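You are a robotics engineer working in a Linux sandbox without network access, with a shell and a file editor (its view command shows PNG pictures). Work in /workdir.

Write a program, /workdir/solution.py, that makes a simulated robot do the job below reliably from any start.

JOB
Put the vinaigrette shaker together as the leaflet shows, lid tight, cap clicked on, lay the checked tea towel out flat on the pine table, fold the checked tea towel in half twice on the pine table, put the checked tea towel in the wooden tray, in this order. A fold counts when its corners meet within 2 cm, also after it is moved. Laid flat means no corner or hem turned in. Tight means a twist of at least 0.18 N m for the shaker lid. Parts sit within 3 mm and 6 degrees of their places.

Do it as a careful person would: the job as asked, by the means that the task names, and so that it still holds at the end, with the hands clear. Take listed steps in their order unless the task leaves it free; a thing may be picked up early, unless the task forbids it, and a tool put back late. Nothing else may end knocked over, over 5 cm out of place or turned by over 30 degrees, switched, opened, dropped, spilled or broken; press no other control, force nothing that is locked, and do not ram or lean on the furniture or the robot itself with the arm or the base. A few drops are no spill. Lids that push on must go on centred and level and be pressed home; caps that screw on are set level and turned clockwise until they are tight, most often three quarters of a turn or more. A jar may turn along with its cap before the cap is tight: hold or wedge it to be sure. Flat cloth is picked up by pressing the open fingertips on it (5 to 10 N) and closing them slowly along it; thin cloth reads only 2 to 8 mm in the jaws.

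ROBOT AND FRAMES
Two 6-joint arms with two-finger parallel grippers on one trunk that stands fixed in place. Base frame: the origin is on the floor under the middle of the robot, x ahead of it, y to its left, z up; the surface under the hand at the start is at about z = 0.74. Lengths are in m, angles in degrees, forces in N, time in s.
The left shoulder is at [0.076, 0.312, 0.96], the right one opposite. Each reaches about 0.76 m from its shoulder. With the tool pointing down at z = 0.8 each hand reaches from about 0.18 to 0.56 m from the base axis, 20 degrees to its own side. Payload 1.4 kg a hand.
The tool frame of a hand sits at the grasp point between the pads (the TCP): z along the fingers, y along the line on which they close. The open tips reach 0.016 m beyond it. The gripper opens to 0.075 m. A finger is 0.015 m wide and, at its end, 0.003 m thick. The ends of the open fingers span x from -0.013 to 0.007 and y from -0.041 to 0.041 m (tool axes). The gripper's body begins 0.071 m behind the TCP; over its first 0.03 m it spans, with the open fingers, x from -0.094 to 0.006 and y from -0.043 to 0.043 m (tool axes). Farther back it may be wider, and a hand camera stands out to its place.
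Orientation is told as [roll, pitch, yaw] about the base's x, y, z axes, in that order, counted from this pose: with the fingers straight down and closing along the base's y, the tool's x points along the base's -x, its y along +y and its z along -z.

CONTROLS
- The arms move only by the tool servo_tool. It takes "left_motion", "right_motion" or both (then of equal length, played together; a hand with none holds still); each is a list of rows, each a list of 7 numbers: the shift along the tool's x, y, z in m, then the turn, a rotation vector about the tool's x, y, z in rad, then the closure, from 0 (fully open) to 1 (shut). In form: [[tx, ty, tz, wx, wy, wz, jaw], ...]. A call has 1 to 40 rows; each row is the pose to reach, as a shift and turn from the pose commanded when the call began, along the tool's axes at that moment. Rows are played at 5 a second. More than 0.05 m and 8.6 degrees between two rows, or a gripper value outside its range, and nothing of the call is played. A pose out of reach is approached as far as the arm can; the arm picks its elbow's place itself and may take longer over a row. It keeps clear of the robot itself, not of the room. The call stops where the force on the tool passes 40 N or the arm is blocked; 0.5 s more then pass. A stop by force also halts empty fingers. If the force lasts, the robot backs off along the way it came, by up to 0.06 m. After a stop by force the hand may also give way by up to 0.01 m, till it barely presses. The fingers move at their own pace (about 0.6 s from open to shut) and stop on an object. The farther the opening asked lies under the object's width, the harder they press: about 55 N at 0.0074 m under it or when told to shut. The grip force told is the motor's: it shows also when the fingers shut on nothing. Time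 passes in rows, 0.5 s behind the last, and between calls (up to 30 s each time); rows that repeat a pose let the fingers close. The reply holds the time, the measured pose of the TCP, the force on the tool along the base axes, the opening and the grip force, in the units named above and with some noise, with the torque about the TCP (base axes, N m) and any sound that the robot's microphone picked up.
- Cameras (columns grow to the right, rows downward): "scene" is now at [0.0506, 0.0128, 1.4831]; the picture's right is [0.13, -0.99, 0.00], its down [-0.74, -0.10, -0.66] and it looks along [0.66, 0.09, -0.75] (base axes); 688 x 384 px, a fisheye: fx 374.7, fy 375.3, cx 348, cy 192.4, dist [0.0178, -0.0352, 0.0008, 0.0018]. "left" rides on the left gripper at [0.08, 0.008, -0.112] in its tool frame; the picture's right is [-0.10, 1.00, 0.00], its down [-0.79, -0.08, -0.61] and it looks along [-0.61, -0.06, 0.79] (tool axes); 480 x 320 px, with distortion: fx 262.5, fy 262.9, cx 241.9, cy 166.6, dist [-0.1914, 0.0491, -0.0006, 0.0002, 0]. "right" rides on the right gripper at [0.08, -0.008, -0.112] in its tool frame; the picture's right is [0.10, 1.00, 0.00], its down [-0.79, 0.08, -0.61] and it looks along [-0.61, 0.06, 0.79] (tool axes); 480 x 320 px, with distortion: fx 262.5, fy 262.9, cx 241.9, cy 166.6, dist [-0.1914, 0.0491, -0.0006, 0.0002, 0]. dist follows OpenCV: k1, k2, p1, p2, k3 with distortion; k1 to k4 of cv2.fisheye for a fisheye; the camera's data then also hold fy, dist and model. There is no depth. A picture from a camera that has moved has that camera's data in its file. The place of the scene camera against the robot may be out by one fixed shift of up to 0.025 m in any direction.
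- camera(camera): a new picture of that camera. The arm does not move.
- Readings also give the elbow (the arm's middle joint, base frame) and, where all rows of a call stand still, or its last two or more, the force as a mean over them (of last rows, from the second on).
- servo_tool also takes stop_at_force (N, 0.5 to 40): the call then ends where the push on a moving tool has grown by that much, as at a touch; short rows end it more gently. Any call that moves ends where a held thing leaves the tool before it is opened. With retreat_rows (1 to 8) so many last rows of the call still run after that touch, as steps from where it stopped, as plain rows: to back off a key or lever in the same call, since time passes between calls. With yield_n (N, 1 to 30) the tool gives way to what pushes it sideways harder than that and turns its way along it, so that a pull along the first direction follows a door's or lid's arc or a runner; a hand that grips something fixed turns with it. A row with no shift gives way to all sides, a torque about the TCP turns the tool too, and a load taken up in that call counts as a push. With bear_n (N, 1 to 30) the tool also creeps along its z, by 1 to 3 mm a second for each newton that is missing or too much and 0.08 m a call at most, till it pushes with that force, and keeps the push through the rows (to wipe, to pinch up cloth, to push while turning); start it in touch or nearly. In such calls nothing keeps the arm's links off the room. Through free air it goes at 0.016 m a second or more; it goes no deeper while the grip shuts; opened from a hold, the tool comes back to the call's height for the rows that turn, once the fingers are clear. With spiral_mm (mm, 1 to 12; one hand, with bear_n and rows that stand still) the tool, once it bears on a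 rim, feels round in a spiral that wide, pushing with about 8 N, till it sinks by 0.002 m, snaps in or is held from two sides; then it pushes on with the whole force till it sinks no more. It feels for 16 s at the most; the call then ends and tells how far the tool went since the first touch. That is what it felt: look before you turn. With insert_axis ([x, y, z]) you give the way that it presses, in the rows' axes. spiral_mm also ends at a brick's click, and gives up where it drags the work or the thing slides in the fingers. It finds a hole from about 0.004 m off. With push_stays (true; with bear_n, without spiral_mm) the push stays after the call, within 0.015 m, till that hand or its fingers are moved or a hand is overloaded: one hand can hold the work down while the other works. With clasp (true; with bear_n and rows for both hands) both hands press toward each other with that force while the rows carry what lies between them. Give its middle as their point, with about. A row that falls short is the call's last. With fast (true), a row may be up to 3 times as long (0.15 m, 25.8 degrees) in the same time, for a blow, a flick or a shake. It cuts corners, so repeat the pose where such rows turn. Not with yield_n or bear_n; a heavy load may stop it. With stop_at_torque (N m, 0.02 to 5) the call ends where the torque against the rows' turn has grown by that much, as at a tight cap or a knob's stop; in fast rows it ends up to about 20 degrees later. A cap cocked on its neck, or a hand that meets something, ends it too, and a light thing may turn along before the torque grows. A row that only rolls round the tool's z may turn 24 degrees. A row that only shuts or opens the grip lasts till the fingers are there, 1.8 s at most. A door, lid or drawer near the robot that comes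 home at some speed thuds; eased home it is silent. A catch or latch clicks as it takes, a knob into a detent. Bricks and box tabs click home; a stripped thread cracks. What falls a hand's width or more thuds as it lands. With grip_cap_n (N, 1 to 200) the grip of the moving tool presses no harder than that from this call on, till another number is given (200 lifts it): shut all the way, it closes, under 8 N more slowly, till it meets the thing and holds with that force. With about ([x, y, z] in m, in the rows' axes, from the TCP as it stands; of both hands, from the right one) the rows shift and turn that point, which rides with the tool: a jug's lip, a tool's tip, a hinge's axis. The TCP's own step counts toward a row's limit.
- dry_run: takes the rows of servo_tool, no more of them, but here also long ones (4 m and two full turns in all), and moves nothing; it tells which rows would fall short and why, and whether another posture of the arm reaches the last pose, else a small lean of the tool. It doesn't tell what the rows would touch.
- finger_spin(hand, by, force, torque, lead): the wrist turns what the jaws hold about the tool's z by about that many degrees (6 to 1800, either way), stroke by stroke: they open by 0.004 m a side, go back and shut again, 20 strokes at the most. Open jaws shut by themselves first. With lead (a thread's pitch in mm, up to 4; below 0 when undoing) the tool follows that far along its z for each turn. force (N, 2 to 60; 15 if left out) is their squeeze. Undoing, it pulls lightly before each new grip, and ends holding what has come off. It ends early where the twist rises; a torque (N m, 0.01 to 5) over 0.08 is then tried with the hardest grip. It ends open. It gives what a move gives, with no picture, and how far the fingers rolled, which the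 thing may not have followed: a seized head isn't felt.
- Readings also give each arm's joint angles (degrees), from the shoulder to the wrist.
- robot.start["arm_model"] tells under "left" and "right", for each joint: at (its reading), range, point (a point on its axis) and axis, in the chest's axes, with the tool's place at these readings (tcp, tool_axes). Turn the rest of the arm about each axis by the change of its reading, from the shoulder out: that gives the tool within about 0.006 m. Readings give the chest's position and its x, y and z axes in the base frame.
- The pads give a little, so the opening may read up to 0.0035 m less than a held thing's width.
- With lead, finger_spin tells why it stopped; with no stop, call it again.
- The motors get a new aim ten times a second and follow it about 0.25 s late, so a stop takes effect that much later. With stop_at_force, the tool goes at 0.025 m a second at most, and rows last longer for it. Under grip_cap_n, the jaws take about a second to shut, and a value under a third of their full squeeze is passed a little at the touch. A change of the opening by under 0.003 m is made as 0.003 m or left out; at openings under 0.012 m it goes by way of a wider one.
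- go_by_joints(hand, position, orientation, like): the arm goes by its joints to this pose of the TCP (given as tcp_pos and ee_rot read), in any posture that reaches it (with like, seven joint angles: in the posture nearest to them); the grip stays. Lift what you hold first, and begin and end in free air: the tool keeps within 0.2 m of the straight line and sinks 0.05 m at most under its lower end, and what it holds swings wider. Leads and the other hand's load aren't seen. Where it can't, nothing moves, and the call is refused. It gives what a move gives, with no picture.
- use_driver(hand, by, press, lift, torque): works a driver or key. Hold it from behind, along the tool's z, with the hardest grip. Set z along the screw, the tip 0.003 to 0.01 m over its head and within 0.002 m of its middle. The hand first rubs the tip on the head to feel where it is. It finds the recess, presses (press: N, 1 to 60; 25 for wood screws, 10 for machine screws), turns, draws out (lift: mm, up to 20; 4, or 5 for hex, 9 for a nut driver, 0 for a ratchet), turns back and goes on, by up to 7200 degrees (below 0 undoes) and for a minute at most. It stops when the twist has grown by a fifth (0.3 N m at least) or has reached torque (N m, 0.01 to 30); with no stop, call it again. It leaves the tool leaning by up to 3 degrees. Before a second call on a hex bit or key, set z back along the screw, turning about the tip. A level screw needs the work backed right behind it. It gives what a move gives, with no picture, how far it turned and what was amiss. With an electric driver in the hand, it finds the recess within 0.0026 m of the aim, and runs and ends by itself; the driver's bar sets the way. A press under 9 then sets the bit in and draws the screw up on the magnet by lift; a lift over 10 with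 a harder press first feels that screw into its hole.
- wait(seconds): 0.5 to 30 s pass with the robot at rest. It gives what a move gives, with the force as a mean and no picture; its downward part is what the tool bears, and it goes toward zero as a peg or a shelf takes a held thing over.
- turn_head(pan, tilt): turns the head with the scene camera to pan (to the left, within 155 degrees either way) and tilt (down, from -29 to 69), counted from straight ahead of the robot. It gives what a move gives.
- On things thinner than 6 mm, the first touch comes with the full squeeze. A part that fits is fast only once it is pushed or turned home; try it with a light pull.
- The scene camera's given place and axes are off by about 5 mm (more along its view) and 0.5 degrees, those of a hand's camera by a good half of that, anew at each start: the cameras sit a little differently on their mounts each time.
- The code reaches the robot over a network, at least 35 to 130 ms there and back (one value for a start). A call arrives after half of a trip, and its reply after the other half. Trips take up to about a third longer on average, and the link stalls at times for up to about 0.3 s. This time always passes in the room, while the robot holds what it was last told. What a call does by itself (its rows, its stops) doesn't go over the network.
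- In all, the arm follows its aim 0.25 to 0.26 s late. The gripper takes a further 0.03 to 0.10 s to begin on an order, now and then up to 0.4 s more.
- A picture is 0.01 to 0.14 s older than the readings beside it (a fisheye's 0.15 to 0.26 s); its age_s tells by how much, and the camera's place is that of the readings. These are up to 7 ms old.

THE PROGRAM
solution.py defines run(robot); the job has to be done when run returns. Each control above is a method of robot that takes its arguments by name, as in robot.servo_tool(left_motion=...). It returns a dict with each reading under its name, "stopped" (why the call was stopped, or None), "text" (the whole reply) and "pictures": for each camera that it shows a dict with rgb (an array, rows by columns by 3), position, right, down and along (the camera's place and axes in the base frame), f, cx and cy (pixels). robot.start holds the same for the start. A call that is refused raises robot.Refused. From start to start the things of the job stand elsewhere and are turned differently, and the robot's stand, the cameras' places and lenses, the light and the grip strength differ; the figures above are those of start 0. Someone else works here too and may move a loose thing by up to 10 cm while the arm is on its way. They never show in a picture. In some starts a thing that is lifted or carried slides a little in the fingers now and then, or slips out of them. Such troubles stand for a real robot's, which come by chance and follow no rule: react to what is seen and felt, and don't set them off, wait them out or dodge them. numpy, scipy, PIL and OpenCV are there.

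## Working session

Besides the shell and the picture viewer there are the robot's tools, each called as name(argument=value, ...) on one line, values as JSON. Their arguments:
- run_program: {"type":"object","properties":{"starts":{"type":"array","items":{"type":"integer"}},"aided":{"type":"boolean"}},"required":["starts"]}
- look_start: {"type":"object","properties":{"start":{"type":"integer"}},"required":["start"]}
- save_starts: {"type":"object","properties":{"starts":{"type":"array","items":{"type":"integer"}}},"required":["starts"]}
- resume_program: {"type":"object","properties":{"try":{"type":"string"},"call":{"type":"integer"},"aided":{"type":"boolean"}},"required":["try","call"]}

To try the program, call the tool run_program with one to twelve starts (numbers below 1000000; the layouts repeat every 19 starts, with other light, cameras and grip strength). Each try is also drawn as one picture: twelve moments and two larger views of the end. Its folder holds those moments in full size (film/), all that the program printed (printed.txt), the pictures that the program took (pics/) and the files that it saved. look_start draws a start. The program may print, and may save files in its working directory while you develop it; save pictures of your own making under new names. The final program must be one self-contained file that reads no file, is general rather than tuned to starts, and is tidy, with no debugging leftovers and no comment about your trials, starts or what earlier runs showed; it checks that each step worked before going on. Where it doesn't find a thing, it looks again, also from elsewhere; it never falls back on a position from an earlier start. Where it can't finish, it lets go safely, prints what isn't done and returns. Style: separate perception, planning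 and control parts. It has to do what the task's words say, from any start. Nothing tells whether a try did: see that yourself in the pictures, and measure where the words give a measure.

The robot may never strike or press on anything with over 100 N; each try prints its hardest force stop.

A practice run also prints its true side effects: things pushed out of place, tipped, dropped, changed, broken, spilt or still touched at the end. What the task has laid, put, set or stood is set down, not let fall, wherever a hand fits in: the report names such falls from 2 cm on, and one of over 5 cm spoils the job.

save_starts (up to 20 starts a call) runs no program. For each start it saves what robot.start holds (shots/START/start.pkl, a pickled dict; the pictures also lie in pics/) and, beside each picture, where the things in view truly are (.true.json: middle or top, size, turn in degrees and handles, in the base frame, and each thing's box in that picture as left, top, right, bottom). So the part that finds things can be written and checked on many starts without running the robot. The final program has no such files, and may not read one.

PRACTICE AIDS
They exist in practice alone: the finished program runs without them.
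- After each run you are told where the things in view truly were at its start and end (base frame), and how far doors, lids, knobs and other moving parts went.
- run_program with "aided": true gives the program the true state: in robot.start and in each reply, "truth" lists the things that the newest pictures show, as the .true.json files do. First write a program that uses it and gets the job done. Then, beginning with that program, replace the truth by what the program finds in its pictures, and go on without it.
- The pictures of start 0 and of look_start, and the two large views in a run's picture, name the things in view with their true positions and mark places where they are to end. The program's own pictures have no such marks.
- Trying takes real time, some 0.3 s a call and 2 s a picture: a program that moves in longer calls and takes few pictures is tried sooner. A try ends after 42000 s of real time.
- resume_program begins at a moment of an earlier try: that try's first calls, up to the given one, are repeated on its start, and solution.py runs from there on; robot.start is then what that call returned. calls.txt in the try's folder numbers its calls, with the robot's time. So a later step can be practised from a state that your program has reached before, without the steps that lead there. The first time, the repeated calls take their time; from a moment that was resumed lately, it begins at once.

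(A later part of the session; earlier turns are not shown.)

```bash
cd /workdir/dev; wc -l src/*; cat src/60_towel.py
```

```text
   216 src/10_geometry.py
   257 src/20_view.py
   104 src/22_calibration.py
    69 src/23_layout.py
   401 src/24_parts.py
   234 src/26_cloth.py
   337 src/30_planning.py
   264 src/32_cloth_planning.py
   275 src/40_control.py
    37 src/50_job.py
   359 src/52_shaker.py
   493 src/60_towel.py
  3046 total


def fingertips(arm):
    return arm.pose.to_base(TIPS)


class ClothHandler:
    """Pinches, carries and lets go of cloth."""

    EMPTY = 0.0008
    RIDGE_GAP, RIDGE_FORCE = 0.056, 9

    def __init__(self, rig, layout, parts):
        self.rig, self.layout = rig, layout
        self.room = Room(layout, parts, heap=False)
        self.grips = {}

    def survey(self):
        return Cloth(self.rig.look(), self.layout)

    def glance(self, arm, point):
        return Cloth(self.rig.look(arm), self.layout, patch(point))

    def close_look(self, point, way=-UP):
        """The cloth about a point, seen by the nearer hand that can get there."""
        for arm in sorted(self.rig.arms, key=lambda arm: norm(point - arm.chain.base)):
            if pose := plan_view(self.rig.arms, arm, point, self.room, way):
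                self.rig.travel(arm, pose, 0.87, hold=3, gap=WIDEST)
                keep("close", point, way, arm.name)  #DBG
                return self.glance(arm, point)
        raise Trouble("no hand gets a close view of the towel")

    def hover(self, poses):
        """Brings the open hands over {arm: Pose}, to where their cameras have a good view."""
        self.rig.follow({arm: [overhead(arm, pose.shifted(vec(0, 0.06 * arm.side, 0))), overhead(arm, pose, pose.p[2] + 0.065)]
                         for arm, pose in poses.items()}, hold=3, gap=WIDEST, grip_cap_n=200)

    def press(self, poses, force):
        """Sets the fingertips down at {arm: Pose}. Returns how far over these they came to rest."""
        pushes, low = dict.fromkeys(poses, 0.0), {arm: pose.raised(0.004) for arm, pose in poses.items()}
        self.rig.straight(low, pace=0.006, free=False)
        for _ in range(7):
            light = [arm for arm in poses if arm.force[2] < force - 2]
            if not light:
                break
            for arm in light:
                pushes[arm] += min(force - arm.force[2], 4 if arm.force[2] < 3 else 7)
            self.rig.follow({arm: [low[arm]] for arm in light}, least=2, push={arm: -UP * pushes[arm] for arm in light}, free=False)
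        trace("pressed", [(mm(a.pose.p - p.p), round(a.force[2], 1)) for a, p in poses.items()])  #DBG
        return {arm: arm.pose.p[2] - pose.p[2] for arm, pose in poses.items()}

    def press_on(self, poses, gap, force, within=0.0025):
        """The same for open hands that hover, and are first brought to within so much of their places."""
        high = {arm: pose.raised(0.02) for arm, pose in poses.items()}
        self.rig.straight(high, pace=0.015, gap=gap)
        self.rig.settle(high, within=within, tries=4)
        return self.press(poses, force)

    def level(self, arms, gap):
        """Tips the pressing hands till both fingers of each bear."""
        bounds, last = {arm: [-math.inf, math.inf] for arm in arms}, dict.fromkeys(arms, 0)
        log = {arm: [] for arm in arms}  #DBG
        for _ in range(9):
            goals = {}
            for arm in arms:
                axes, roll = arm.pose.R, math.degrees(arm.pose.R[2, 1])
                lever = (arm.torque - np.cross(axes @ TIPS, arm.force)) @ unit(np.cross(axes[:, 1], UP)) / max(arm.force[2], 3)
                log[arm].append(mm(lever))  #DBG
                if abs(lever) > 0.22 * gap:
                    way, bounds[arm][int(lever < 0)] = np.sign(lever), roll
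                    step = np.clip((bounds[arm][int(lever > 0)] - roll) * way / 2, 0.2, 0.8 * min(2 * abs(lever) / gap, 1) ** 2 + 0.1)
                    goals[arm], last[arm] = rolled(arm.target, way * (step + 0.3 * (way != last[arm]))), way
            if not goals:
                break
            self.rig.nudge(goals)
        trace("level", list(log.values()))  #DBG

    def work_jaws(self, goals, gap, rows):
        """Opens or shuts the fingers on cloth while the hands go to {arm: Pose}.

        Cloth that gives in the jaws ends a call as if it had been dropped, so the call is taken up again.
        """
        push = {arm: arm.load for arm in goals}
        for _ in range(4):
            with contextlib.suppress(Dropped):
                return self.rig.follow({arm: [pose] for arm, pose in goals.items()}, gap=gap, push=push, least=rows, hold=3, free=False)
            for arm in goals:
                arm.gap, rows = arm.opening, 4

    def pinch(self, inwards, sags, advance=0.0):
        """Shuts the pressing fingers along the cloth and lifts them clear.

        {arm: bearing} leads into the cloth; the hands may advance that way as they shut.
        """
        self.work_jaws({arm: arm.target.shifted(heading(inward) * advance) for arm, inward in inwards.items()}, 0, rows=8)
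        self.rig.straight({arm: arm.pose.raised(0.006) for arm in inwards}, pace=0.01)
        self.grips.update({arm: Grip(station_of(arm), inward, sags[arm]) for arm, inward in inwards.items()})
        trace("pinched", [(a.name, a.opening, round(yaw_of(a.pose)), round(angle_between(a.pose.R[:, 2], -UP)), towel_held(a)) for a in inwards])  #DBG
        self.check_grips()

    def take_ridges(self, sheet, ridges):
        """Pinches {arm: Ridge}, after a close look at each place."""
        gap, inwards = self.RIDGE_GAP, {arm: sheet.yaw + ridge.inward for arm, ridge in ridges.items()}
        points = {arm: sheet.at(*ridge.spot) + heading(inwards[arm]) * ridge.inset for arm, ridge in ridges.items()}
        poses = {arm: plan_ridge(arm, points[arm], inwards[arm], self.room, gap, ridge.pitch, ridge.leeway)
                 for arm, ridge in ridges.items()}
        if None in poses.values():
            raise Trouble("the towel's edge is out of reach")
        for holder, (arm, pose) in itertools.product(self.grips, poses.items()):
            self.rig.straight({holder: giving_way(self.rig.arms, holder, arm, [pose, overhead(arm, pose, pose.p[2] + 0.065)])}, pace=0.012)
        self.hover(poses)
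        for arm, ridge in ridges.items():
            cloth, inward = self.glance(arm, points[arm]), heading(inwards[arm])
            seen = sheet.seen_again(ridge.spot, cloth)
            beyond = None if seen is None else cloth.edge_offset(seen, heading(inwards[arm] + 90), -inward, (-0.02, 0.02), 0.03)
            trace("ridge", arm.name, None if seen is None else mm(seen - sheet.at(*ridge.spot)), beyond and mm(beyond))  #DBG
            if seen is None:
                raise Trouble("the towel is not where it was")
            poses[arm] = poses[arm].shifted(seen + inward * (ridge.inset - (beyond or 0)) - points[arm])
        sags = self.press_on(poses, gap, self.RIDGE_FORCE, 0.0015)
        self.level(poses, gap)
        self.pinch(inwards, sags)

    def smooth_out(self, goals, gap):
        """Opens the pressing fingers while the hands go to {arm: Pose}, which flattens the ridges that they had pinched up."""
        self.work_jaws(goals, gap, rows=8)
        self.rig.relax(*goals)
        self.release(*goals, gap=gap)

    def check_grips(self):
        for arm in self.grips:
            if arm.opening < self.EMPTY:
                raise Dropped(f"the {arm.name} hand has no hold on the towel")

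    def carry(self, ways, pace=0.025, **options):
        """Takes the fingertips together along {arm: [Station]}, and goes on if the cloth only gave in the jaws."""
        routes = plan_carry(self.rig.arms, ways)
        trace("carry", round(min(arm_gap(self.rig.arms, dict(zip(routes, ps))) for ps in zip(*routes.values())), 3), [(max(round(angle_between(p.R[:, 2], -UP)) for p in r), round(angle_between(r[-1].R[:, 2], -UP)), round(yaw_of(r[-1])), round(1000 * norm(r[-1].to_base(TIPS) - ways[a][-1].point))) for a, r in routes.items()])  #DBG
        for _ in range(3):
            with contextlib.suppress(Dropped):
                self.rig.follow(routes, pace=pace, **options)
                break
            self.check_grips()
            reached = np.argmin(sum(norm(np.array([pose.p for pose in route]) - arm.pose.p) for arm, route in routes.items()))
            routes = {arm: route[reached:] for arm, route in routes.items()}
        self.check_grips()

    def release(self, *arms, gap=0.045):
        """Opens the fingers and takes them up over everything."""
        for arm in arms:
            self.grips.pop(arm, None)
        self.work_jaws({arm: arm.target for arm in arms}, gap, rows=5)
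        self.rig.straight({arm: overhead(arm, arm.target, arm.target.p[2] + 0.05) for arm in arms}, pace=0.012, hold=0)
        self.rig.straight({arm: overhead(arm, arm.target.shifted(vec(0, 0.04 * arm.side, 0))) for arm in arms}, hold=0)

    def put_down(self, *arms):
        """Lowers what the hands hold onto whatever lies under them and lets go."""
        heights = ndimage.maximum_filter(self.layout.heights * ~self.layout.leaflet, 19)
        stations = {arm: station_of(arm) for arm in arms}
        for station in stations.values():
            station.point[2] = TABLE + 0.018 + self.layout.at(station.point[None], heights)[0]
        self.rig.follow(plan_carry(self.rig.arms, {arm: [station] for arm, station in stations.items()}), pace=0.02)
        self.release(*arms)

    def free_hands(self):
        """Sets the towel down in the middle of the bare pine, if it is held, and parks the hands."""
        self.grips = {arm: grip for arm, grip in self.grips.items() if arm.opening >= self.EMPTY}
        with contextlib.suppress(Trouble):
            if idle := [arm for arm in self.rig.arms if arm not in self.grips]:
                self.release(*idle)
                park(self.rig, *idle)
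            if self.grips:
                self.carry(plan_setting_down(self.layout, {arm: station_of(arm) for arm in self.grips}))
                self.put_down(*self.grips)
        if self.grips:
            self.release(*self.grips)
        park(self.rig)


@dataclass
class Hold:
    """How the hands hold a long hem: the angle of their ridges to it, how far in from it, and how much they gathered."""
    slant: float
    inset: float
    gap: float


class Spreader(ClothHandler):
    """Opens the towel out and lays it flat, with a long hem toward the robot.

    `side` tells in which direction the hands go as they lay cloth down, or which long hem is meant.
    """

    AWAY, BACK = 1, -1
    INSET, PULL = 0.02, 3
    CORNERS, RIDGES = Hold(45, 0.032, 0.046), Hold(90, 0.012, ClothHandler.RIDGE_GAP)
    ASTRIDE = False

    def __init__(self, rig, layout, parts):
        super().__init__(rig, layout, parts)
        self.place = plan_spread(layout)
        self.depths = 0.195, self.place.centre[0] + room_beyond(layout, self.place)

    @staticmethod
    def gap_for(corner):
        return 0.042 if corner.sound else 0.052

    def corner_pose(self, arm, corner, facing, inset=INSET):
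        """The pose astride a corner, as near to its tip as the hand can get; or None."""
        poses = (plan_pinch(self.rig.arms, arm, corner.tip + corner.inward * (inset + deeper), astride(corner, facing),
                            self.room, self.gap_for(corner)) for deeper in (0, 0.012, 0.025))
        return next(filter(None, poses), None)

    def take_corners(self, corners, facing, inset=INSET):
        """Pinches {arm: Corner}, after a close look at each. A hand that misses tries again, farther in."""
        poses = {arm: self.corner_pose(arm, corner, facing, inset) for arm, corner in corners.items()}
        if None in poses.values():
            raise Trouble("a corner of the towel is out of reach")
        self.hover(poses)
        for arm, corner in corners.items():
            cloth = self.glance(arm, corner.tip)
            seen = cloth.corner_near(corner, 0.025) or cloth.corner_toward(-corner.inward, corner.tip, 0.07)
            trace("corner", arm.name, round(corner.angle), corner.sound, seen and (round(seen.angle), mm(seen.tip - corner.tip), near_truth(seen.tip)))  #DBG
            if seen is None:
                raise Trouble("the towel is not where it was")
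            corners = {**corners, arm: replace(corner, tip=seen.tip, inward=seen.inward if seen.angle < 110 else corner.inward)}
            poses[arm] = self.corner_pose(arm, corners[arm], facing, inset) or poses[arm]
        gap = max(map(self.gap_for, corners.values()))
        sags = self.press_on(poses, gap, 8)
        self.level([arm for arm in corners if corners[arm].sound], gap)
        try:
            self.pinch({arm: bearing(corner.inward) for arm, corner in corners.items()}, sags)
        except Dropped:
            if inset > self.INSET + 0.012:
                raise
            missed = {arm: corner for arm, corner in corners.items() if arm.opening < self.EMPTY}
            self.release(*missed)
            self.take_corners(missed, facing, inset + 0.007)

    def span(self):
        return norm(fingertips(self.rig.left) - fingertips(self.rig.right))

    def station(self, arm, along, height, span, trailing):
        """A hand's station over the towel's place. Its corner points at the other's, and `trailing` degrees away from the robot."""
        station = self.grips[arm].station(self.place.at(along, arm.side * span / 2, TABLE + height), self.place.yaw - arm.side * (90 - trailing))
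        return Station(vec(np.clip(station.point[0], *self.depths), station.point[1:]), np.clip(station.yaw, -95, 95), UPRIGHT)

    def pull(self, force):
        return {arm: heading(self.place.yaw + 90 * arm.side) * force for arm in self.rig.arms}

    def abreast(self, stations, span, trailing, pull=0, **options):
        """Takes both hands, `span` apart, through (along, height) stations."""
        self.carry({arm: [self.station(arm, *station, span, trailing) for station in stations] for arm in self.rig.arms},
                   push=self.pull(pull), **options)

    def stretch(self, station, trailing):
        """Lifts the towel and moves the hands apart till it holds them back. Returns its length between them."""
        span = self.span() - 0.015
        self.carry({arm: [replace(station_of(arm), point=at_height(fingertips(arm), max(fingertips(arm)[2], TABLE + 0.12)))]
                    for arm in self.rig.arms}, hold=0)
        for wanted in np.arange(span, 0.68, 0.02):
            self.abreast([station], wanted, trailing, free=wanted == span)
            tension = -np.mean([arm.force @ way for arm, way in self.pull(1).items()])
            if tension > self.PULL and wanted > span:
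                trace("stretched", span, wanted, self.span(), tension, towel_truth(self.rig.look() and None))  #DBG
                return self.span() - 0.001 * (tension - self.PULL)
        raise Dropped("the towel does not come taut between the hands")

    def trail(self):
        """Hangs the towel from the right hand and trails it over the table. Returns its lowest corner."""
        right, y, lower = self.rig.right, min(self.place.centre[1] + 0.17, 0.07), 0
        start = station_of(right)
        self.carry({right: [replace(start, point=at_height(start.point, 0.9) + vec(0.2 * (0.4 - start.point[0]), 0, 0))]}, hold=0)
        for last in (False, False, True):
            self.carry({right: [Station(vec(0.42, y - 0.06, 1.12), 20, UPRIGHT), Station(vec(0.4, y, 1.37 - lower), 30, UPRIGHT)]}, hold=6)
            self.carry({right: [Station(vec(0.4, y - aside, z - lower), yaw, UPRIGHT)
                                for aside, z, yaw in ((0.1, 1.31, 0), (0.3, 1.17, -40), (0.52, 1.0, -70))]})
            tip = self.survey().corner_toward(heading(90))
            trace("trailed", tip and (tip.tip, round(tip.angle), near_truth(tip.tip)))  #DBG
            if tip is None:
                raise Dropped("the towel does not trail on the table")
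            if (last or tip.angle < 115) and self.corner_pose(self.rig.left, tip, False):
                return tip
            lower = np.clip(lower + 0.9 * (y - 0.2 - tip.tip[1]), 0, 0.14)
        raise Trouble("the towel's lowest corner is out of reach")

    def show(self, side):
        """Lays out the towel, which hangs doubled between the hands, so that the corner of one half shows."""
        way = [(side * along - 0.008, height) for along, height in ((-0.165, 0.35), (-0.02, 0.225), (0.06, 0.16), (0.133, 0.08))]
        self.abreast(way, self.stretch(way[0], 0) - 0.004, 0, 1)
        cloth = self.survey()
        trace("shown", side, [(round(c.angle), c.sound, mm(norm(c.tip - fingertips(self.rig.right))), near_truth(c.tip, 0.03)) for c in cloth.corners if c.tip[0] * side < 0.4 * side])  #DBG
        return cloth

    def open_out(self, cloth):
        """From any heap: hangs the towel by a corner and takes the lowest one too, so that a third one shows.

        If the two are opposite corners, one hand changes over to the third and the towel is laid out.
        """
        left, right = self.rig.arms
        first = next((corner for corner in first_corners(cloth) if self.corner_pose(right, corner, False)), None)
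        if first is None:
            raise Trouble("the towel is out of reach")
        self.take_corners({right: first}, False if first.sound else None)
        self.take_corners({left: self.trail()}, False)
        for side, least in ((self.AWAY, 12), (self.BACK, 5)):
            third = third_corner(self.show(side), {arm: fingertips(arm) for arm in self.rig.arms}, least)
            if self.span() < 0.5:
                break
            if third:
                self.put_down(third[0])
                self.take_corners(dict([third]), side == self.BACK)
                return self.lay_out(-side, self.CORNERS, 0.02)
        self.put_down(left, right)

    def hem(self, cloth, side):
        """The corners, by hand, at the ends of a long hem; None unless both are sound."""
        corners = {arm: cloth.corner_toward(heading(self.place.yaw + arm.side * (90 - 45 * side))) for arm in self.rig.arms}
        if not all(corner and corner.sound for corner in corners.values()) or len(cloth.top.points) < 35:
            return None
        length = norm(np.subtract(*(cloth.top.spot(corner.tip) for corner in corners.values())))
        across = corners[self.rig.left].tip - corners[self.rig.right].tip
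        trace("hem", side, mm(length), mm(norm(across)), round(bearing(across)), [(round(c.angle), near_truth(c.tip)) for c in corners.values()])  #DBG
        return corners if 12 * CHECK < length < 13.2 * CHECK and abs(bearing(across) - 90) < 30 else None

    def lay_out(self, side, hold, doubt=0.008):
        """Hangs the towel from the held hem and lays it out.

        The hands part as they open, so that no finger pushes slack into a hem.
        """
        arms, trailing, drop = self.rig.arms, -hold.slant * side, self.place.size[0] - hold.inset
        *way, end = [(side * (self.place.size[0] / 2 - hold.inset + ahead), height) for ahead, height in laying(drop, 0.03, doubt)]
        span = self.stretch((way[0][0] + 0.05 * side, drop + 0.02), trailing)
        self.abreast(way[:1], span, trailing, self.PULL, hold=5)
        spy("hang")  #DBG
        parting = {arm: heading(self.place.yaw + arm.side * (90 - side * (90 - hold.slant))) * hold.gap / 2 for arm in arms}
        ends = {arm: plan_landing(arms, arm, self.station(arm, *end, span, trailing), parting[arm], self.room) for arm in arms}
        self.carry({arm: [replace(self.station(arm, *station, span, trailing), lean=ends[arm].lean) for station in way[1:]] + [ends[arm]]
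                    for arm in arms}, 0.016, push=self.pull(self.PULL))
        spy("landed")  #DBG
        self.press({arm: arm.target.raised(-end[1]) for arm in arms}, 7)
        self.smooth_out({arm: arm.target.shifted(parting[arm]) for arm in arms}, hold.gap)

    def lay_again(self, cloth, sheet, side):
        """Takes a long hem, by choice the one on this side, and lays the towel out anew. Returns which, or 0 if none shows."""
        for each in (side, -side):
            corners = self.hem(cloth, each)
            if sheet and not (corners and self.ASTRIDE):
                self.take_ridges(sheet, {arm: Ridge((sheet.size / 2 - (0, 0.072)) * (each, arm.side), 90 + 90 * each) for arm in self.rig.arms})
                trace("pass", each, "ridges")  #DBG
                self.lay_out(each, self.RIDGES)
                return each
            if corners:
                self.take_corners(corners, each == self.AWAY)
                trace("pass", each, "astride")  #DBG
                self.lay_out(each, self.CORNERS)
                return each
        return 0

    def pat_corners(self, sheet):
        """Turns any raised corner down. The fingers stay off the cloth on their way, as they would drag it along."""
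        for side in (self.BACK, self.AWAY):
            strokes = {arm: stroke for arm in self.rig.arms
                       if (stroke := plan_stroke(self.rig.arms, arm, sheet.corner(side, arm.side), self.room, 0.008))}
            if strokes:
                self.rig.follow({arm: [overhead(arm, stroke[0], 0.86), stroke[0].raised(0.02)] for arm, stroke in strokes.items()}, gap=0.008)
                sags = self.press({arm: stroke[0] for arm, stroke in strokes.items()}, 5)
                self.rig.follow({arm: [pose.raised(sags[arm]) for pose in stroke[1:-1]] for arm, stroke in strokes.items()}, pace=0.008)
                self.press({arm: stroke[-1] for arm, stroke in strokes.items()}, 5)
                self.rig.straight({arm: arm.target.raised(0.02) for arm in strokes}, pace=0.012, hold=0)
                self.rig.straight({arm: overhead(arm, stroke[0], 0.86) for arm, stroke in strokes.items()}, hold=0)
            trace("patted", side, [arm.name for arm in strokes])  #DBG

    def open_sheet(self, cloth):
        """The towel as a Sheet if most of it lies open with a long hem toward the robot, or else None."""
        if len(cloth.top.points) < 60:
            return None
        sheet = Sheet(cloth, self.place.yaw)
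        trace("flat?", len(sheet.weave.points), mm(sheet.size), mm(sheet.sides()), mm(sheet.raggedness()), [int(c.sound) for c in cloth.corners], round(sheet.yaw), mm(sheet.at(-sheet.size[0] / 2, 0)[0]), *sides())  #DBG
        return sheet if 0.28 < sheet.size[0] < 0.39 and sheet.size[1] > 0.42 and abs(sheet.yaw) < 25 else None

    def lies_well(self, sheet):
        """Whether the sheet has its full size and lies within reach for folding."""
        return ((sheet.size > (0.345, 0.485)).all() and (sheet.sides() > (0.335, 0.475)).all()
                and -0.012 < sheet.at(-sheet.size[0] / 2, 0)[0] - NEAREST_HEM < 0.03 and abs(sheet.yaw) < 12)

    def spread(self, rounds=30):
        """Lays the towel out till it lies flat, and returns it as a Sheet."""
        side, passes, patted = self.BACK, 0, False
        for count in range(rounds):
            cloth = self.survey()
            trace("laid", count, towel_truth()); mark(f"laid{count}", self)  #DBG
            sheet = self.open_sheet(cloth)
            ready = sheet is not None and self.lies_well(sheet)
            if ready and patted and sheet.raggedness() < 0.014:
                return sheet
            patted = ready and not patted
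            try:
                if patted:
                    self.pat_corners(sheet)
                elif passes < 5 and (side := self.lay_again(cloth, sheet, -side)):
                    passes += 1
                else:
                    side, passes = self.BACK, 0
                    self.open_out(cloth)
                park(self.rig)
            except Trouble as trouble:
                print(f"While laying the towel out: {trouble}.")
                trace("TROUBLE", trouble)  #DBG
                side, passes = -side, passes + 1
                self.free_hands()


class Folder(ClothHandler):
    """Halves the towel by lifting it along its middle, so that both halves hang, and laying it down again."""

    def lay_doubled(self, drop, crease, way, back, drag, wipe):
        """Lifts the held middle till both halves hang, and lays them out along `way` with the crease ending at a place.

        At the end the fingers point `back` degrees backward, and so wipe the crease over as they leave it.
        """
        arms, along = self.rig.arms, heading(way)
        starts = {arm: station_of(arm) for arm in arms}
        across = at_height(starts[arms[0]].point - starts[arms[1]].point, 0)
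        span, stations = norm(across) + 0.004, laying(drop, drag)
        for height, pace in ((0.03, 0.008), (stations[0][1], 0.02)):
            self.carry({arm: [replace(start, point=at_height(start.point, TABLE + height + self.grips[arm].sag) + unit(across) * arm.side * 0.002)]
                        for arm, start in starts.items()}, pace, hold=0, push={arm: unit(across) * arm.side * 4 for arm in arms})
        outward = {arm: heading(way + 90 * arm.side) for arm in arms}
        ways = {arm: [self.grips[arm].station(vec(crease, TABLE + height) + outward[arm] * span / 2 + along * ahead,
                                              way - 90 * arm.side, -along * back * max(1 - height / drop, 0))
                      for ahead, height in stations] for arm in arms}
        pull = {arm: outward[arm] * 4 for arm in arms}
        self.carry({arm: ways[arm][:1] for arm in arms}, 0.02, hold=5, push=pull)
        spy("hanging"); trace("hangs", *uv(way))  #DBG
        self.carry({arm: ways[arm][1:] for arm in arms}, 0.012, push=pull)
        self.rig.relax(*arms)
        spy("down", arms[1]); trace("down", *uv(way))  #DBG
        if wipe:
            self.grips.clear()
            self.work_jaws({arm: arm.target for arm in arms}, 0.02, rows=4)
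            self.carry({arm: [replace(station_of(arm), point=station_of(arm).point + along * wipe)] for arm in arms}, 0.012)
        self.release(*arms, gap=0.02 if wipe else 0.045)
        park(self.rig)

    def fold_across(self, sheet, back=35, drag=0.04, wipe=0.05):
        """Brings the short hems together. They end on the right."""
        for arm in self.rig.arms:
            self.take_ridges(sheet, {arm: Ridge(sheet.size / 2 * (-arm.side, 0), 90 - 90 * arm.side)})
        mark("held1", self)  #DBG
        self.lay_doubled(sheet.half(1) - self.RIDGE_GAP / 2, vec(0.41, min(lane(self.layout)[1] - 0.06, 0.06)), 80, back, drag, wipe)

    def fold_again(self, sheet, inset=0.011, pitch=27, back=22, drag=0.03, wipe=0.05):
        """Halves the first crease. The right hand takes the two hems, pointing under the upper one."""
        self.take_ridges(sheet, {self.rig.right: Ridge(sheet.size / 2 * (0, -1), 90, inset, pitch, 6),
                                 self.rig.left: Ridge(sheet.size / 2 * (0, 1), -90, 0.016, 10)})
        mark("held2", self)  #DBG
        self.lay_doubled(sheet.half(0) - self.RIDGE_GAP / 2, vec(0.47, np.clip(np.mean(lane(self.layout)) - 0.05, -0.18, -0.06)), -35, back, drag, wipe)


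class Stower(ClothHandler):
    """Moves the folded towel into the tray without letting it hang."""

    def turn_to_tray(self, sheet):
        """Presses on the towel and slides it to lie beside the tray, square to it. The sheet's axis runs to its crease."""
        right, tray = self.rig.right, self.layout.tray
        start, end = sheet.at(0, 0), tray.at(0, TRAY_SIZE[1] / 2 + 0.06 + sheet.half(0))
        turn = wrap(tray.yaw - 90 - sheet.yaw)
        poses = [tips_at(start + (end - start) * share, tool_axes(sheet.yaw + 90 + turn * share)) for share in np.linspace(0, 1, 9)]
        self.hover({right: poses[0]})
        sag = self.press_on({right: poses[0]}, WIDEST, 6, 0.005)[right]
        self.level([right], WIDEST)
        tilt = poses[0].R.T @ right.target.R
        self.rig.follow({right: [Pose(pose.p + UP * sag, pose.R @ tilt) for pose in poses[1:]]}, pace=0.012, push={right: -UP * 6})
        trace("slid", right.force)  #DBG
        self.rig.relax(right)
        self.release(right, gap=WIDEST)
        park(self.rig, right)

    def draw_in(self, sheet, lift=0.05, inset=0.018, flatten=True):
        """Takes the towel by the middle of its crease and draws it low over the tray's wall."""
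        right, tray, wall = self.rig.right, self.layout.tray, TRAY_SIZE[1] / 2
        self.take_ridges(sheet, {right: Ridge(sheet.size / 2 * (1, 0), 180, inset, 10)})
        spy("pinched", right); trace("pinch3", *uv(sheet.yaw))  #DBG
        way = [(wall + 0.04, 0.7 * lift), (wall, lift), (0.05, lift), (0, 0.8 * lift), (inset + 0.014 - wall, 0.018)]
        self.carry({right: [self.grips[right].station(tray.at(0.005, across, TABLE + height), tray.yaw + 90) for across, height in way]}, 0.012)
        spy("in"); trace("in", *uv(sheet.yaw))  #DBG
        if flatten:
            self.press({right: right.target.raised(-0.01)}, 7)
            self.smooth_out({right: right.target}, self.RIDGE_GAP)
        else:
            self.release(right)
        park(self.rig, right)
```

```bash
cd /workdir/dev; cat src/32_cloth_planning.py; cat y2.py
```

```text
TIPS = vec(-0.001, 0, 0.016)
USUAL_TOWEL, NEAREST_HEM = (0.35, 0.49), 0.225
PRESS_DEPTH = 0.025


def plan_spread(layout):
    """Where the towel is to lie, with a long hem toward the robot: off the tray, and off the board if it can be."""
    options, paper = [], cKDTree(WORKTOP.points(0)[layout.leaflet][:, :2])
    tray, board = (slab.outline(0.02)[0] for slab in (layout.tray, layout.board))
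    for y, yaw in itertools.product(np.arange(-0.25, 0.1, 0.005), range(-6, 7, 2)):
        spread = Slab(vec(NEAREST_HEM + 0.005 + USUAL_TOWEL[0] / 2, y), yaw, USUAL_TOWEL)
        wants = (3 * (0.03 - spread.distance(tray).min()), 0.025 - spread.distance(board).min(),
                 0.06 - paper.query(spread.outline(0.03)[0])[0].min())
        options.append((np.square(np.maximum(wants, 0)).sum() + (yaw / 300) ** 2 + (y / 30) ** 2, spread))
    return best(options)


def room_beyond(layout, spread):
    """How far from the middle of its place, away from the robot, the towel may hang without touching the leaflet."""
    paper = (WORKTOP.points(0)[layout.leaflet][:, :2] - spread.centre) @ spread.axes.T
    ahead = paper[abs(paper[:, 1]) < spread.size[1] / 2 + 0.02, 0]
    return min(ahead.min(initial=1.0) - 0.015, 0.615 - spread.centre[0])


def lane(layout):
    """Between which values of y the pine is bare, from the tray to the board."""
    return layout.tray.corners()[:, 1].max(), layout.board.corners()[:, 1].min()


def tips_at(point, axes):
    """The tool's pose in which the fingertips stand on a point."""
    return Pose(point - axes @ TIPS + UP * 0.007 * abs(axes[2, 0]), axes)


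def yaw_of(pose):
    """The yaw that a tool would have if it were swung to point down."""
    return bearing(-(rotation_between(pose.R[:, 2], -UP) @ pose.R[:, 0]))


def lean_of(pose):
    return unit(at_height(pose.R[:, 2], 0)) * angle_between(pose.R[:, 2], -UP)


@dataclass
class Station:
    """Where a hand that carries cloth is to have its fingertips, and its yaw.

    `lean` is the level vector, in degrees, along which it would like to point its fingers.
    """
    point: np.ndarray
    yaw: float
    lean: np.ndarray

    def toward(self, other, share):
        return Station(*(a + (b - a) * share for a, b in zip(vars(self).values(), vars(other).values())))

    @property
    def fingers(self):
        return rotation(np.cross(self.lean, UP)) @ -UP


UPRIGHT = np.zeros(3)


def station_of(arm):
    """The station of an arm's target. The yaw is counted on from the arm's outward bearing."""
    pose, out = arm.target, arm.outward(arm.target.p)
    return Station(pose.to_base(TIPS), out + wrap(yaw_of(pose) - out), lean_of(pose))


@dataclass
class Grip:
    """How a hand took the cloth: its station, the bearing from there into the cloth, and how high the table read."""
    taken: Station
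    inward: float
    sag: float

    def station(self, point, inward, lean=UPRIGHT):
        """The station at a point in which the cloth leaves the fingers as it did, but at the bearing `inward`."""
        turn = wrap(inward - self.inward)
        return Station(point + UP * self.sag, self.taken.yaw + turn, rotation(UP * turn) @ self.taken.lean + lean)


def subdivided(ways):
    """The ways, {arm: [Station]}, from where the arms are and in short steps that they take together."""
    ways = {arm: [station_of(arm)] + way for arm, way in ways.items()}
    counts = np.max([[math.ceil(max(norm(b.point - a.point) / 0.04, abs(b.yaw - a.yaw) / 15, 0.5))
                      for a, b in zip(way, way[1:])] for way in ways.values()], axis=0)
    return {arm: [a.toward(b, k / count) for a, b, count in zip(way, way[1:], counts) for k in range(1, count + 1)]
            for arm, way in ways.items()}


def strain(arms, postures, stations):
    """How much {arm: joint angles} miss {arm: Station} and crowd the robot itself, as residuals."""
    residuals, postures = [], {arm: postures.get(arm, arm.goal) for arm in arms}
    for arm, station in stations.items():
        pose = arm.chain.true_pose(postures[arm], arm.errors)
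        body, wrist = pose.to_base(BODY_CORNERS), pose.to_base(Chain.WRIST) - arm.chain.base
        residuals += [(pose.to_base(TIPS) - station.point) / 0.0002, wrap(yaw_of(pose) - station.yaw) / 2,
                      (pose.R[:, 2] - station.fingers) / 0.4, max(0.06 - wrist @ heading(postures[arm][0]), 0) / 0.004,
                      np.maximum(10 - np.minimum(postures[arm] - Chain.LOW, Chain.HIGH - postures[arm]), 0) / 1.5,
                      np.maximum(0.012 - body_gaps(arm.chain.balls(postures[arm])), 0) / 0.002,
                      np.maximum(0.012 - np.minimum(platform_gaps(body), body[:, 2] - TABLE - TRAY_HEIGHT), 0) / 0.002]
    return vec(*residuals, np.maximum(0.036 - arm_gaps(postures), 0) / 0.004)


def plan_carry(arms, ways):
    """The poses along {arm: [Station]}. The hands lean as far as reach and the room between them call for."""
    tracks, routes, count = subdivided(ways), {arm: [] for arm in ways}, len(ways)
    low, high = np.tile(Chain.LOW + 2, count), np.tile(Chain.HIGH - 2, count)
    joints = np.clip(vec(*(arm.goal for arm in tracks)), low + 0.1, high - 0.1)
    for stations in zip(*tracks.values()):
        stations, last = dict(zip(tracks, stations)), joints
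        joints = least_squares(lambda q: vec(strain(arms, dict(zip(tracks, q.reshape(-1, 6))), stations), (q - last) / 40),
                               last, bounds=(low, high), x_scale=10, ftol=1e-3, max_nfev=25).x
        for (arm, station), q in zip(stations.items(), joints.reshape(-1, 6)):
            routes[arm].append(arm.chain.true_pose(q, arm.errors))
            if norm(routes[arm][-1].to_base(TIPS) - station.point) > 0.03:
                raise Trouble(f"the {arm.name} arm does not reach {np.round(station.point, 2)}")
    return routes


def footing(layout, point):
    """The point on the table, or on the board where that lies."""
    return at_height(point, TABLE + BOARD_HEIGHT * (layout.board.distance(point) < 0.008))


def plan_pinch(arms, arm, point, yaws, room, gap):
    """A pose with both fingertips level on a point, at one of the yaws, a list of (cost, yaw); or None."""
    options, point = [], footing(room.layout, point)
    for (cost, yaw), pitch in itertools.product(yaws, (0, 8, -8, 16, -16, 24, -24, 32, -32, 40, -40)):
        pose = tips_at(point, tool_axes(yaw, pitch))
        cost += abs(pitch) / 16 + awkwardness(arm, pose, room, gap, sink=PRESS_DEPTH)
        if cost < math.inf:
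            spare = min(arm_gap(arms, {arm: each}) for each in (pose, pose.raised(0.04)))
            options.append((cost + 8 * max(1 - spare / 0.04, 0) if spare > 0.005 else math.inf, pose))
    return best(options)


def astride(corner, facing=None):
    """The yaws at which the fingers stand on either side of a corner; by choice with the camera
    over the cloth if `facing` is true, and on the other side if it is false."""
    inward = bearing(corner.inward)
    return [(abs(turn) / 12 + 6 * (facing is not None and facing != (side == 180)), inward + side + turn)
            for side in (0, 180) for turn in (0, 15, -15, 30, -30, 45, -45)]


def first_corners(cloth):
    """Where to take a heap, in the order of how likely each place is one of the towel's own corners."""
    if not len(cloth.contour):
        return []
    corners = sorted(cloth.corners, key=lambda corner: (not corner.sound, corner.angle > 105, abs(corner.angle - 90) if corner.sound else -corner.tip[0]))
    tips = [replace(tip, inward=heading(way + 180)) for way in (0, -90, 90, 180) if (tip := cloth.tip_toward(heading(way)))]
    lies_ahead = np.ptp(cloth.contour[:, 0]) > np.ptp(cloth.contour[:, 1])
    return [corner for corner in corners if corner.sound] + tips[:int(lies_ahead)] + corners + tips


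def third_corner(cloth, held, least):
    """The corner that lies on top when the towel is doubled between two hands at {arm: point}.

    Returns the arm that a short hem joins to it, and the corner; None if fewer than `least` checks run to it.
    """
    options = []
    for corner, (arm, other) in itertools.product(cloth.corners, itertools.permutations(held)):
        if abs(corner.angle - 92) < 23 and 0.39 < norm(corner.tip - held[other]) < 0.48 and 0.2 < norm(corner.tip - held[arm]) < 0.36:
            run = len(cloth.run_to(corner).points) * (0.6 + 0.4 * corner.sound)
            trace("third", arm.name, round(corner.angle), corner.sound, run, near_truth(corner.tip, 0.03))  #DBG
            options.append((-run if run >= least else math.inf, (arm, corner)))
    return best(options)


def plan_landing(arms, arm, station, onward, room):
    """The station, leant so that both fingertips stand level on the table and can go on by a shift."""
    pose = plan_pinch(arms, arm, station.point + onward, [(abs(turn) / 8, station.yaw + turn) for turn in (0, 15, -15, 30, -30)], room, 0.05)
    if pose is None:
        return station
    return Station(station.point, station.yaw + wrap(yaw_of(pose) - station.yaw), lean_of(pose))


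def plan_setting_down(layout, stations):
    """The ways on which hands at {arm: Station} draw a towel to the middle of the bare pine."""
    middle, points = np.mean(lane(layout)), [station.point for station in stations.values()]
    half = min(norm(points[0] - points[-1]) / 2, 0.2)
    asides = (half, half) if len(points) > 1 else (-0.08, 0.1)
    return {arm: [replace(station, point=at_height(station.point, max(station.point[2], TABLE + 0.12)))]
            + [Station(vec(x, middle + arm.side * aside, TABLE + height), np.clip(station.yaw, -70, 70), UPRIGHT)
               for x, aside, height in zip((0.34, 0.46), asides, (0.3, 0.08))] for arm, station in stations.items()}


@dataclass
class Ridge:
    """Where a hand gathers a sheet along its edge: at a spot counted from the middle, and `inset` in from there at the
    bearing `inward` from the sheet's axis. The fingers point `pitch` degrees, give or take `leeway`, into the cloth."""
    spot: np.ndarray
    inward: float
    inset: float = 0.012
    pitch: float = 0
    leeway: float = 22


def plan_ridge(arm, point, inward, room, gap, pitch, leeway):
    """A pose that gathers the cloth along a hem, with the fingers pointing about `pitch` into the cloth; or None."""
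    poses = [(lean * side, tips_at(footing(room.layout, point), tool_axes(inward + 90 - 90 * side, lean)))
             for side in (1, -1) for lean in range(-42, 43, 3)]
    return best((((lean - pitch) / leeway) ** 2 + 0.5 * awkwardness(arm, pose, room, gap, sink=PRESS_DEPTH), pose) for lean, pose in poses)


def plan_stroke(arms, arm, corner, room, gap):
    """The poses of fingertips that start on the cloth and turn a raised corner outward and down; or None."""
    yaws = [(abs(turn) / 45, arm.outward(corner.tip) + turn) for turn in range(-90, 91, 15)]
    for last in (0.01, 0.018):
        if pose := plan_pinch(arms, arm, corner.tip + corner.inward * last, yaws, room, gap):
            arc = (0.06, 0), (0.058, 0.005), (0.046, 0.006), (0.037, 0.014), (0.025, 0.018), (last + 0.005, 0.014), (last, 0.007), (last, 0)
            return [pose.shifted(corner.inward * (inside - last) + UP * height) for inside, height in arc]
    return None


def plan_view(arms, arm, point, room, way=-UP):
    """The pose from which a hand's camera sees a point over its fingertips, as nearly along `way` as it can; or None."""
    ray, options = arm.mount.R @ unit(vec(0, -0.33, 1)), []
    for slant, spin in itertools.product(range(-20, 51, 10), range(0, 360, 15)):
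        sight = rotation(np.cross(heading(arm.outward(point)), UP) * slant) @ way
        axes = rotation(sight * spin) @ rotation_between(ray, sight)
        pose = Pose(point - 0.21 * sight - axes @ arm.mount.p, axes)
        cost = abs(slant) / 4 + awkwardness(arm, pose, room, WIDEST, 0.02)
        if cost < math.inf and arm_gap(arms, {arm: pose}) > 0.03:
            options.append((cost, pose))
    return best(options)


def giving_way(arms, holder, other, poses):
    """The pose in which a hand keeps its fingertips where they are and leaves the other arm room for its poses."""
    stations, postures = {holder: station_of(holder)}, [other.joints_for(pose) for pose in poses]
    fit = least_squares(lambda q: vec(*(strain(arms, {holder: q, other: posture}, stations) for posture in postures)),
                        np.clip(holder.goal, Chain.LOW + 2.1, Chain.HIGH - 2.1), bounds=(Chain.LOW + 2, Chain.HIGH - 2),
                        x_scale=10, ftol=1e-3, max_nfev=40)
    return holder.chain.true_pose(fit.x, holder.errors)


def rolled(pose, angle):
    """The pose, tipped about its fingertips so that one finger comes down and the other goes up."""
    return pose.turned(rotation(unit(np.cross(pose.R[:, 1], UP)) * angle), pose.to_base(TIPS))


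def draping(height, tension):
    """How far short of its end a hand is that holds cloth at this height, with the weight of `tension` pulling it back."""
    hanging = math.sqrt(height * height + 2 * height * tension)
    return hanging - tension * math.asinh(hanging / tension)


def laying(drop, drag, doubt=0.02, floor=0.008):
    """The (distance from the end, height) stations of hands that lay out cloth which hangs `drop` below them.

    They glide in at a shallow angle, so that the table draws the hem out instead of turning it under,
    and then go `drag` farther than the cloth is long, so that it stays taut.
    """
    glide = [(-4 * doubt - 0.005, drop + doubt), (-4 * doubt, drop + doubt - 0.01), (0, drop - doubt - 0.01)]
    stations = [(ahead - drop - drag, height) for ahead, height in glide]
    for height in np.arange(drop - doubt - 0.035, floor + 0.017, -0.025):
        ahead = -drag * math.sqrt(height / drop) - draping(height, 0.4 * (drop - height))
        stations.append((max(ahead, stations[-1][0]), height))
    return stations + [(0, floor)]
class OutOfTime(BaseException): pass
BUDGET=[1250]; CYC=[0]; _mark=mark
def now(): return next((c[2]['time'] for c in LOG['calls'][::-1] if 'time' in c[2]),0)
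def mark(name,job):
    _mark('abcdefghijklmnop'[CYC[0]]+name,job)
    if name.startswith('laid'):
        job.ASTRIDE=RNG.random()<0.45
        if now()>BUDGET[0] and TRUTH['checked tea towel']['lies_open']<0.94 or now()>BUDGET[0]+150: raise OutOfTime
RNG=np.random.default_rng(1)
def pick(*a): return a[RNG.integers(len(a))]
def looks(job,tip,inward):
    for way in (-UP,unit(inward*0.8-UP)):
        with contextlib.suppress(Trouble): job.close_look(tip,way)
    park(job.rig)
def brief(way): return str(uv(way)[1:]).replace(',','').replace("'",'')
def F1(job,S,**o):
    job.fold_across(S,**o); S=Sheet(job.survey(),0); trace('fold1',*o.values(),mm(S.size),brief(S.yaw),level=0); mark('fold1',job); return S
def F2(job,S,gap=0.056,force=9,**o):
    job.RIDGE_GAP,job.RIDGE_FORCE=gap,force; job.fold_again(S,**o); S=Sheet(job.survey(),-35); trace('fold2',gap,force,*o.values(),mm(S.size),brief(S.yaw),level=0); mark('fold2',job)
    c=S.corner(-1,-1); looks(job,c.tip+c.inward*0.02,c.inward); return S
def ST(job,S,**o):
    for k in range(3):
        job.turn_to_tray(S); S=Sheet(job.survey(),job.layout.tray.yaw-90+15); trace('turned',mm(S.size),round(wrap(S.yaw+90-job.layout.tray.yaw)),brief(S.yaw))
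        if abs(wrap(S.yaw+90-job.layout.tray.yaw))<7: break
    mark('turned',job); job.draw_in(S,**o); job.survey(); trace('stowed',*o.values(),brief(S.yaw),level=0); mark('stowed',job)
    looks(job,job.layout.tray.at(-0.105,0.07),heading(job.layout.tray.yaw-45))
def cycle(job):
    S=job.spread(); mark('flat',job); trace('flat',round(now()),mm(C()[:,2]-TABLE),*sides()[1:6:2],level=0)
    S=F1(other(job,Folder),S,back=pick(25,40),drag=pick(0.02,0.05))
    S=F2(other(job,Folder),S,gap=pick(0.056,0.07),force=pick(9,16),**pick(dict(inset=0.011,pitch=27),dict(inset=0.018,pitch=9)),wipe=pick(0,0.05))
    ST(other(job,Stower),S,flatten=pick(True,False))
def towels(job):
    with contextlib.suppress(OutOfTime):
        for CYC[0] in range(12):
            try: cycle(job)
            except Trouble as t:
                trace('TROUBLE',str(t)[:60],traceback.extract_tb(t.__traceback__)[3].name,level=0)
                job.grips={a:Grip(station_of(a),0,0) for a in job.rig.arms if a.gap<0.004}; job.free_hands()
def body(robot):
    global RNG
    RNG=np.random.default_rng(int(robot.start['pictures']['scene']['rgb'].sum()))
    rig=Rig(robot); layout,views=calibrate(rig); job=ShakerJob(rig,layout,views); arm=rig.left
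    for kind in sorted(job.parts,key=lambda k:not k.tall):
        if kind in job.parts and plan_spread(layout).distance(job.parts[kind].middle)<0.03+0.07*kind.tall:
            try:
                part=job.upright(kind); job.pick(kind,plan_grasp(arm,part,job.room(kind))); job.put(standing(kind,plan_stand(arm,job.room())))
            except Trouble as t: trace('clearing',t); job.free_hands()
    park(rig); PARTS[0]=job.parts; trace('cleared',now()); towels(Spreader(rig,layout,job.parts.values()))
```

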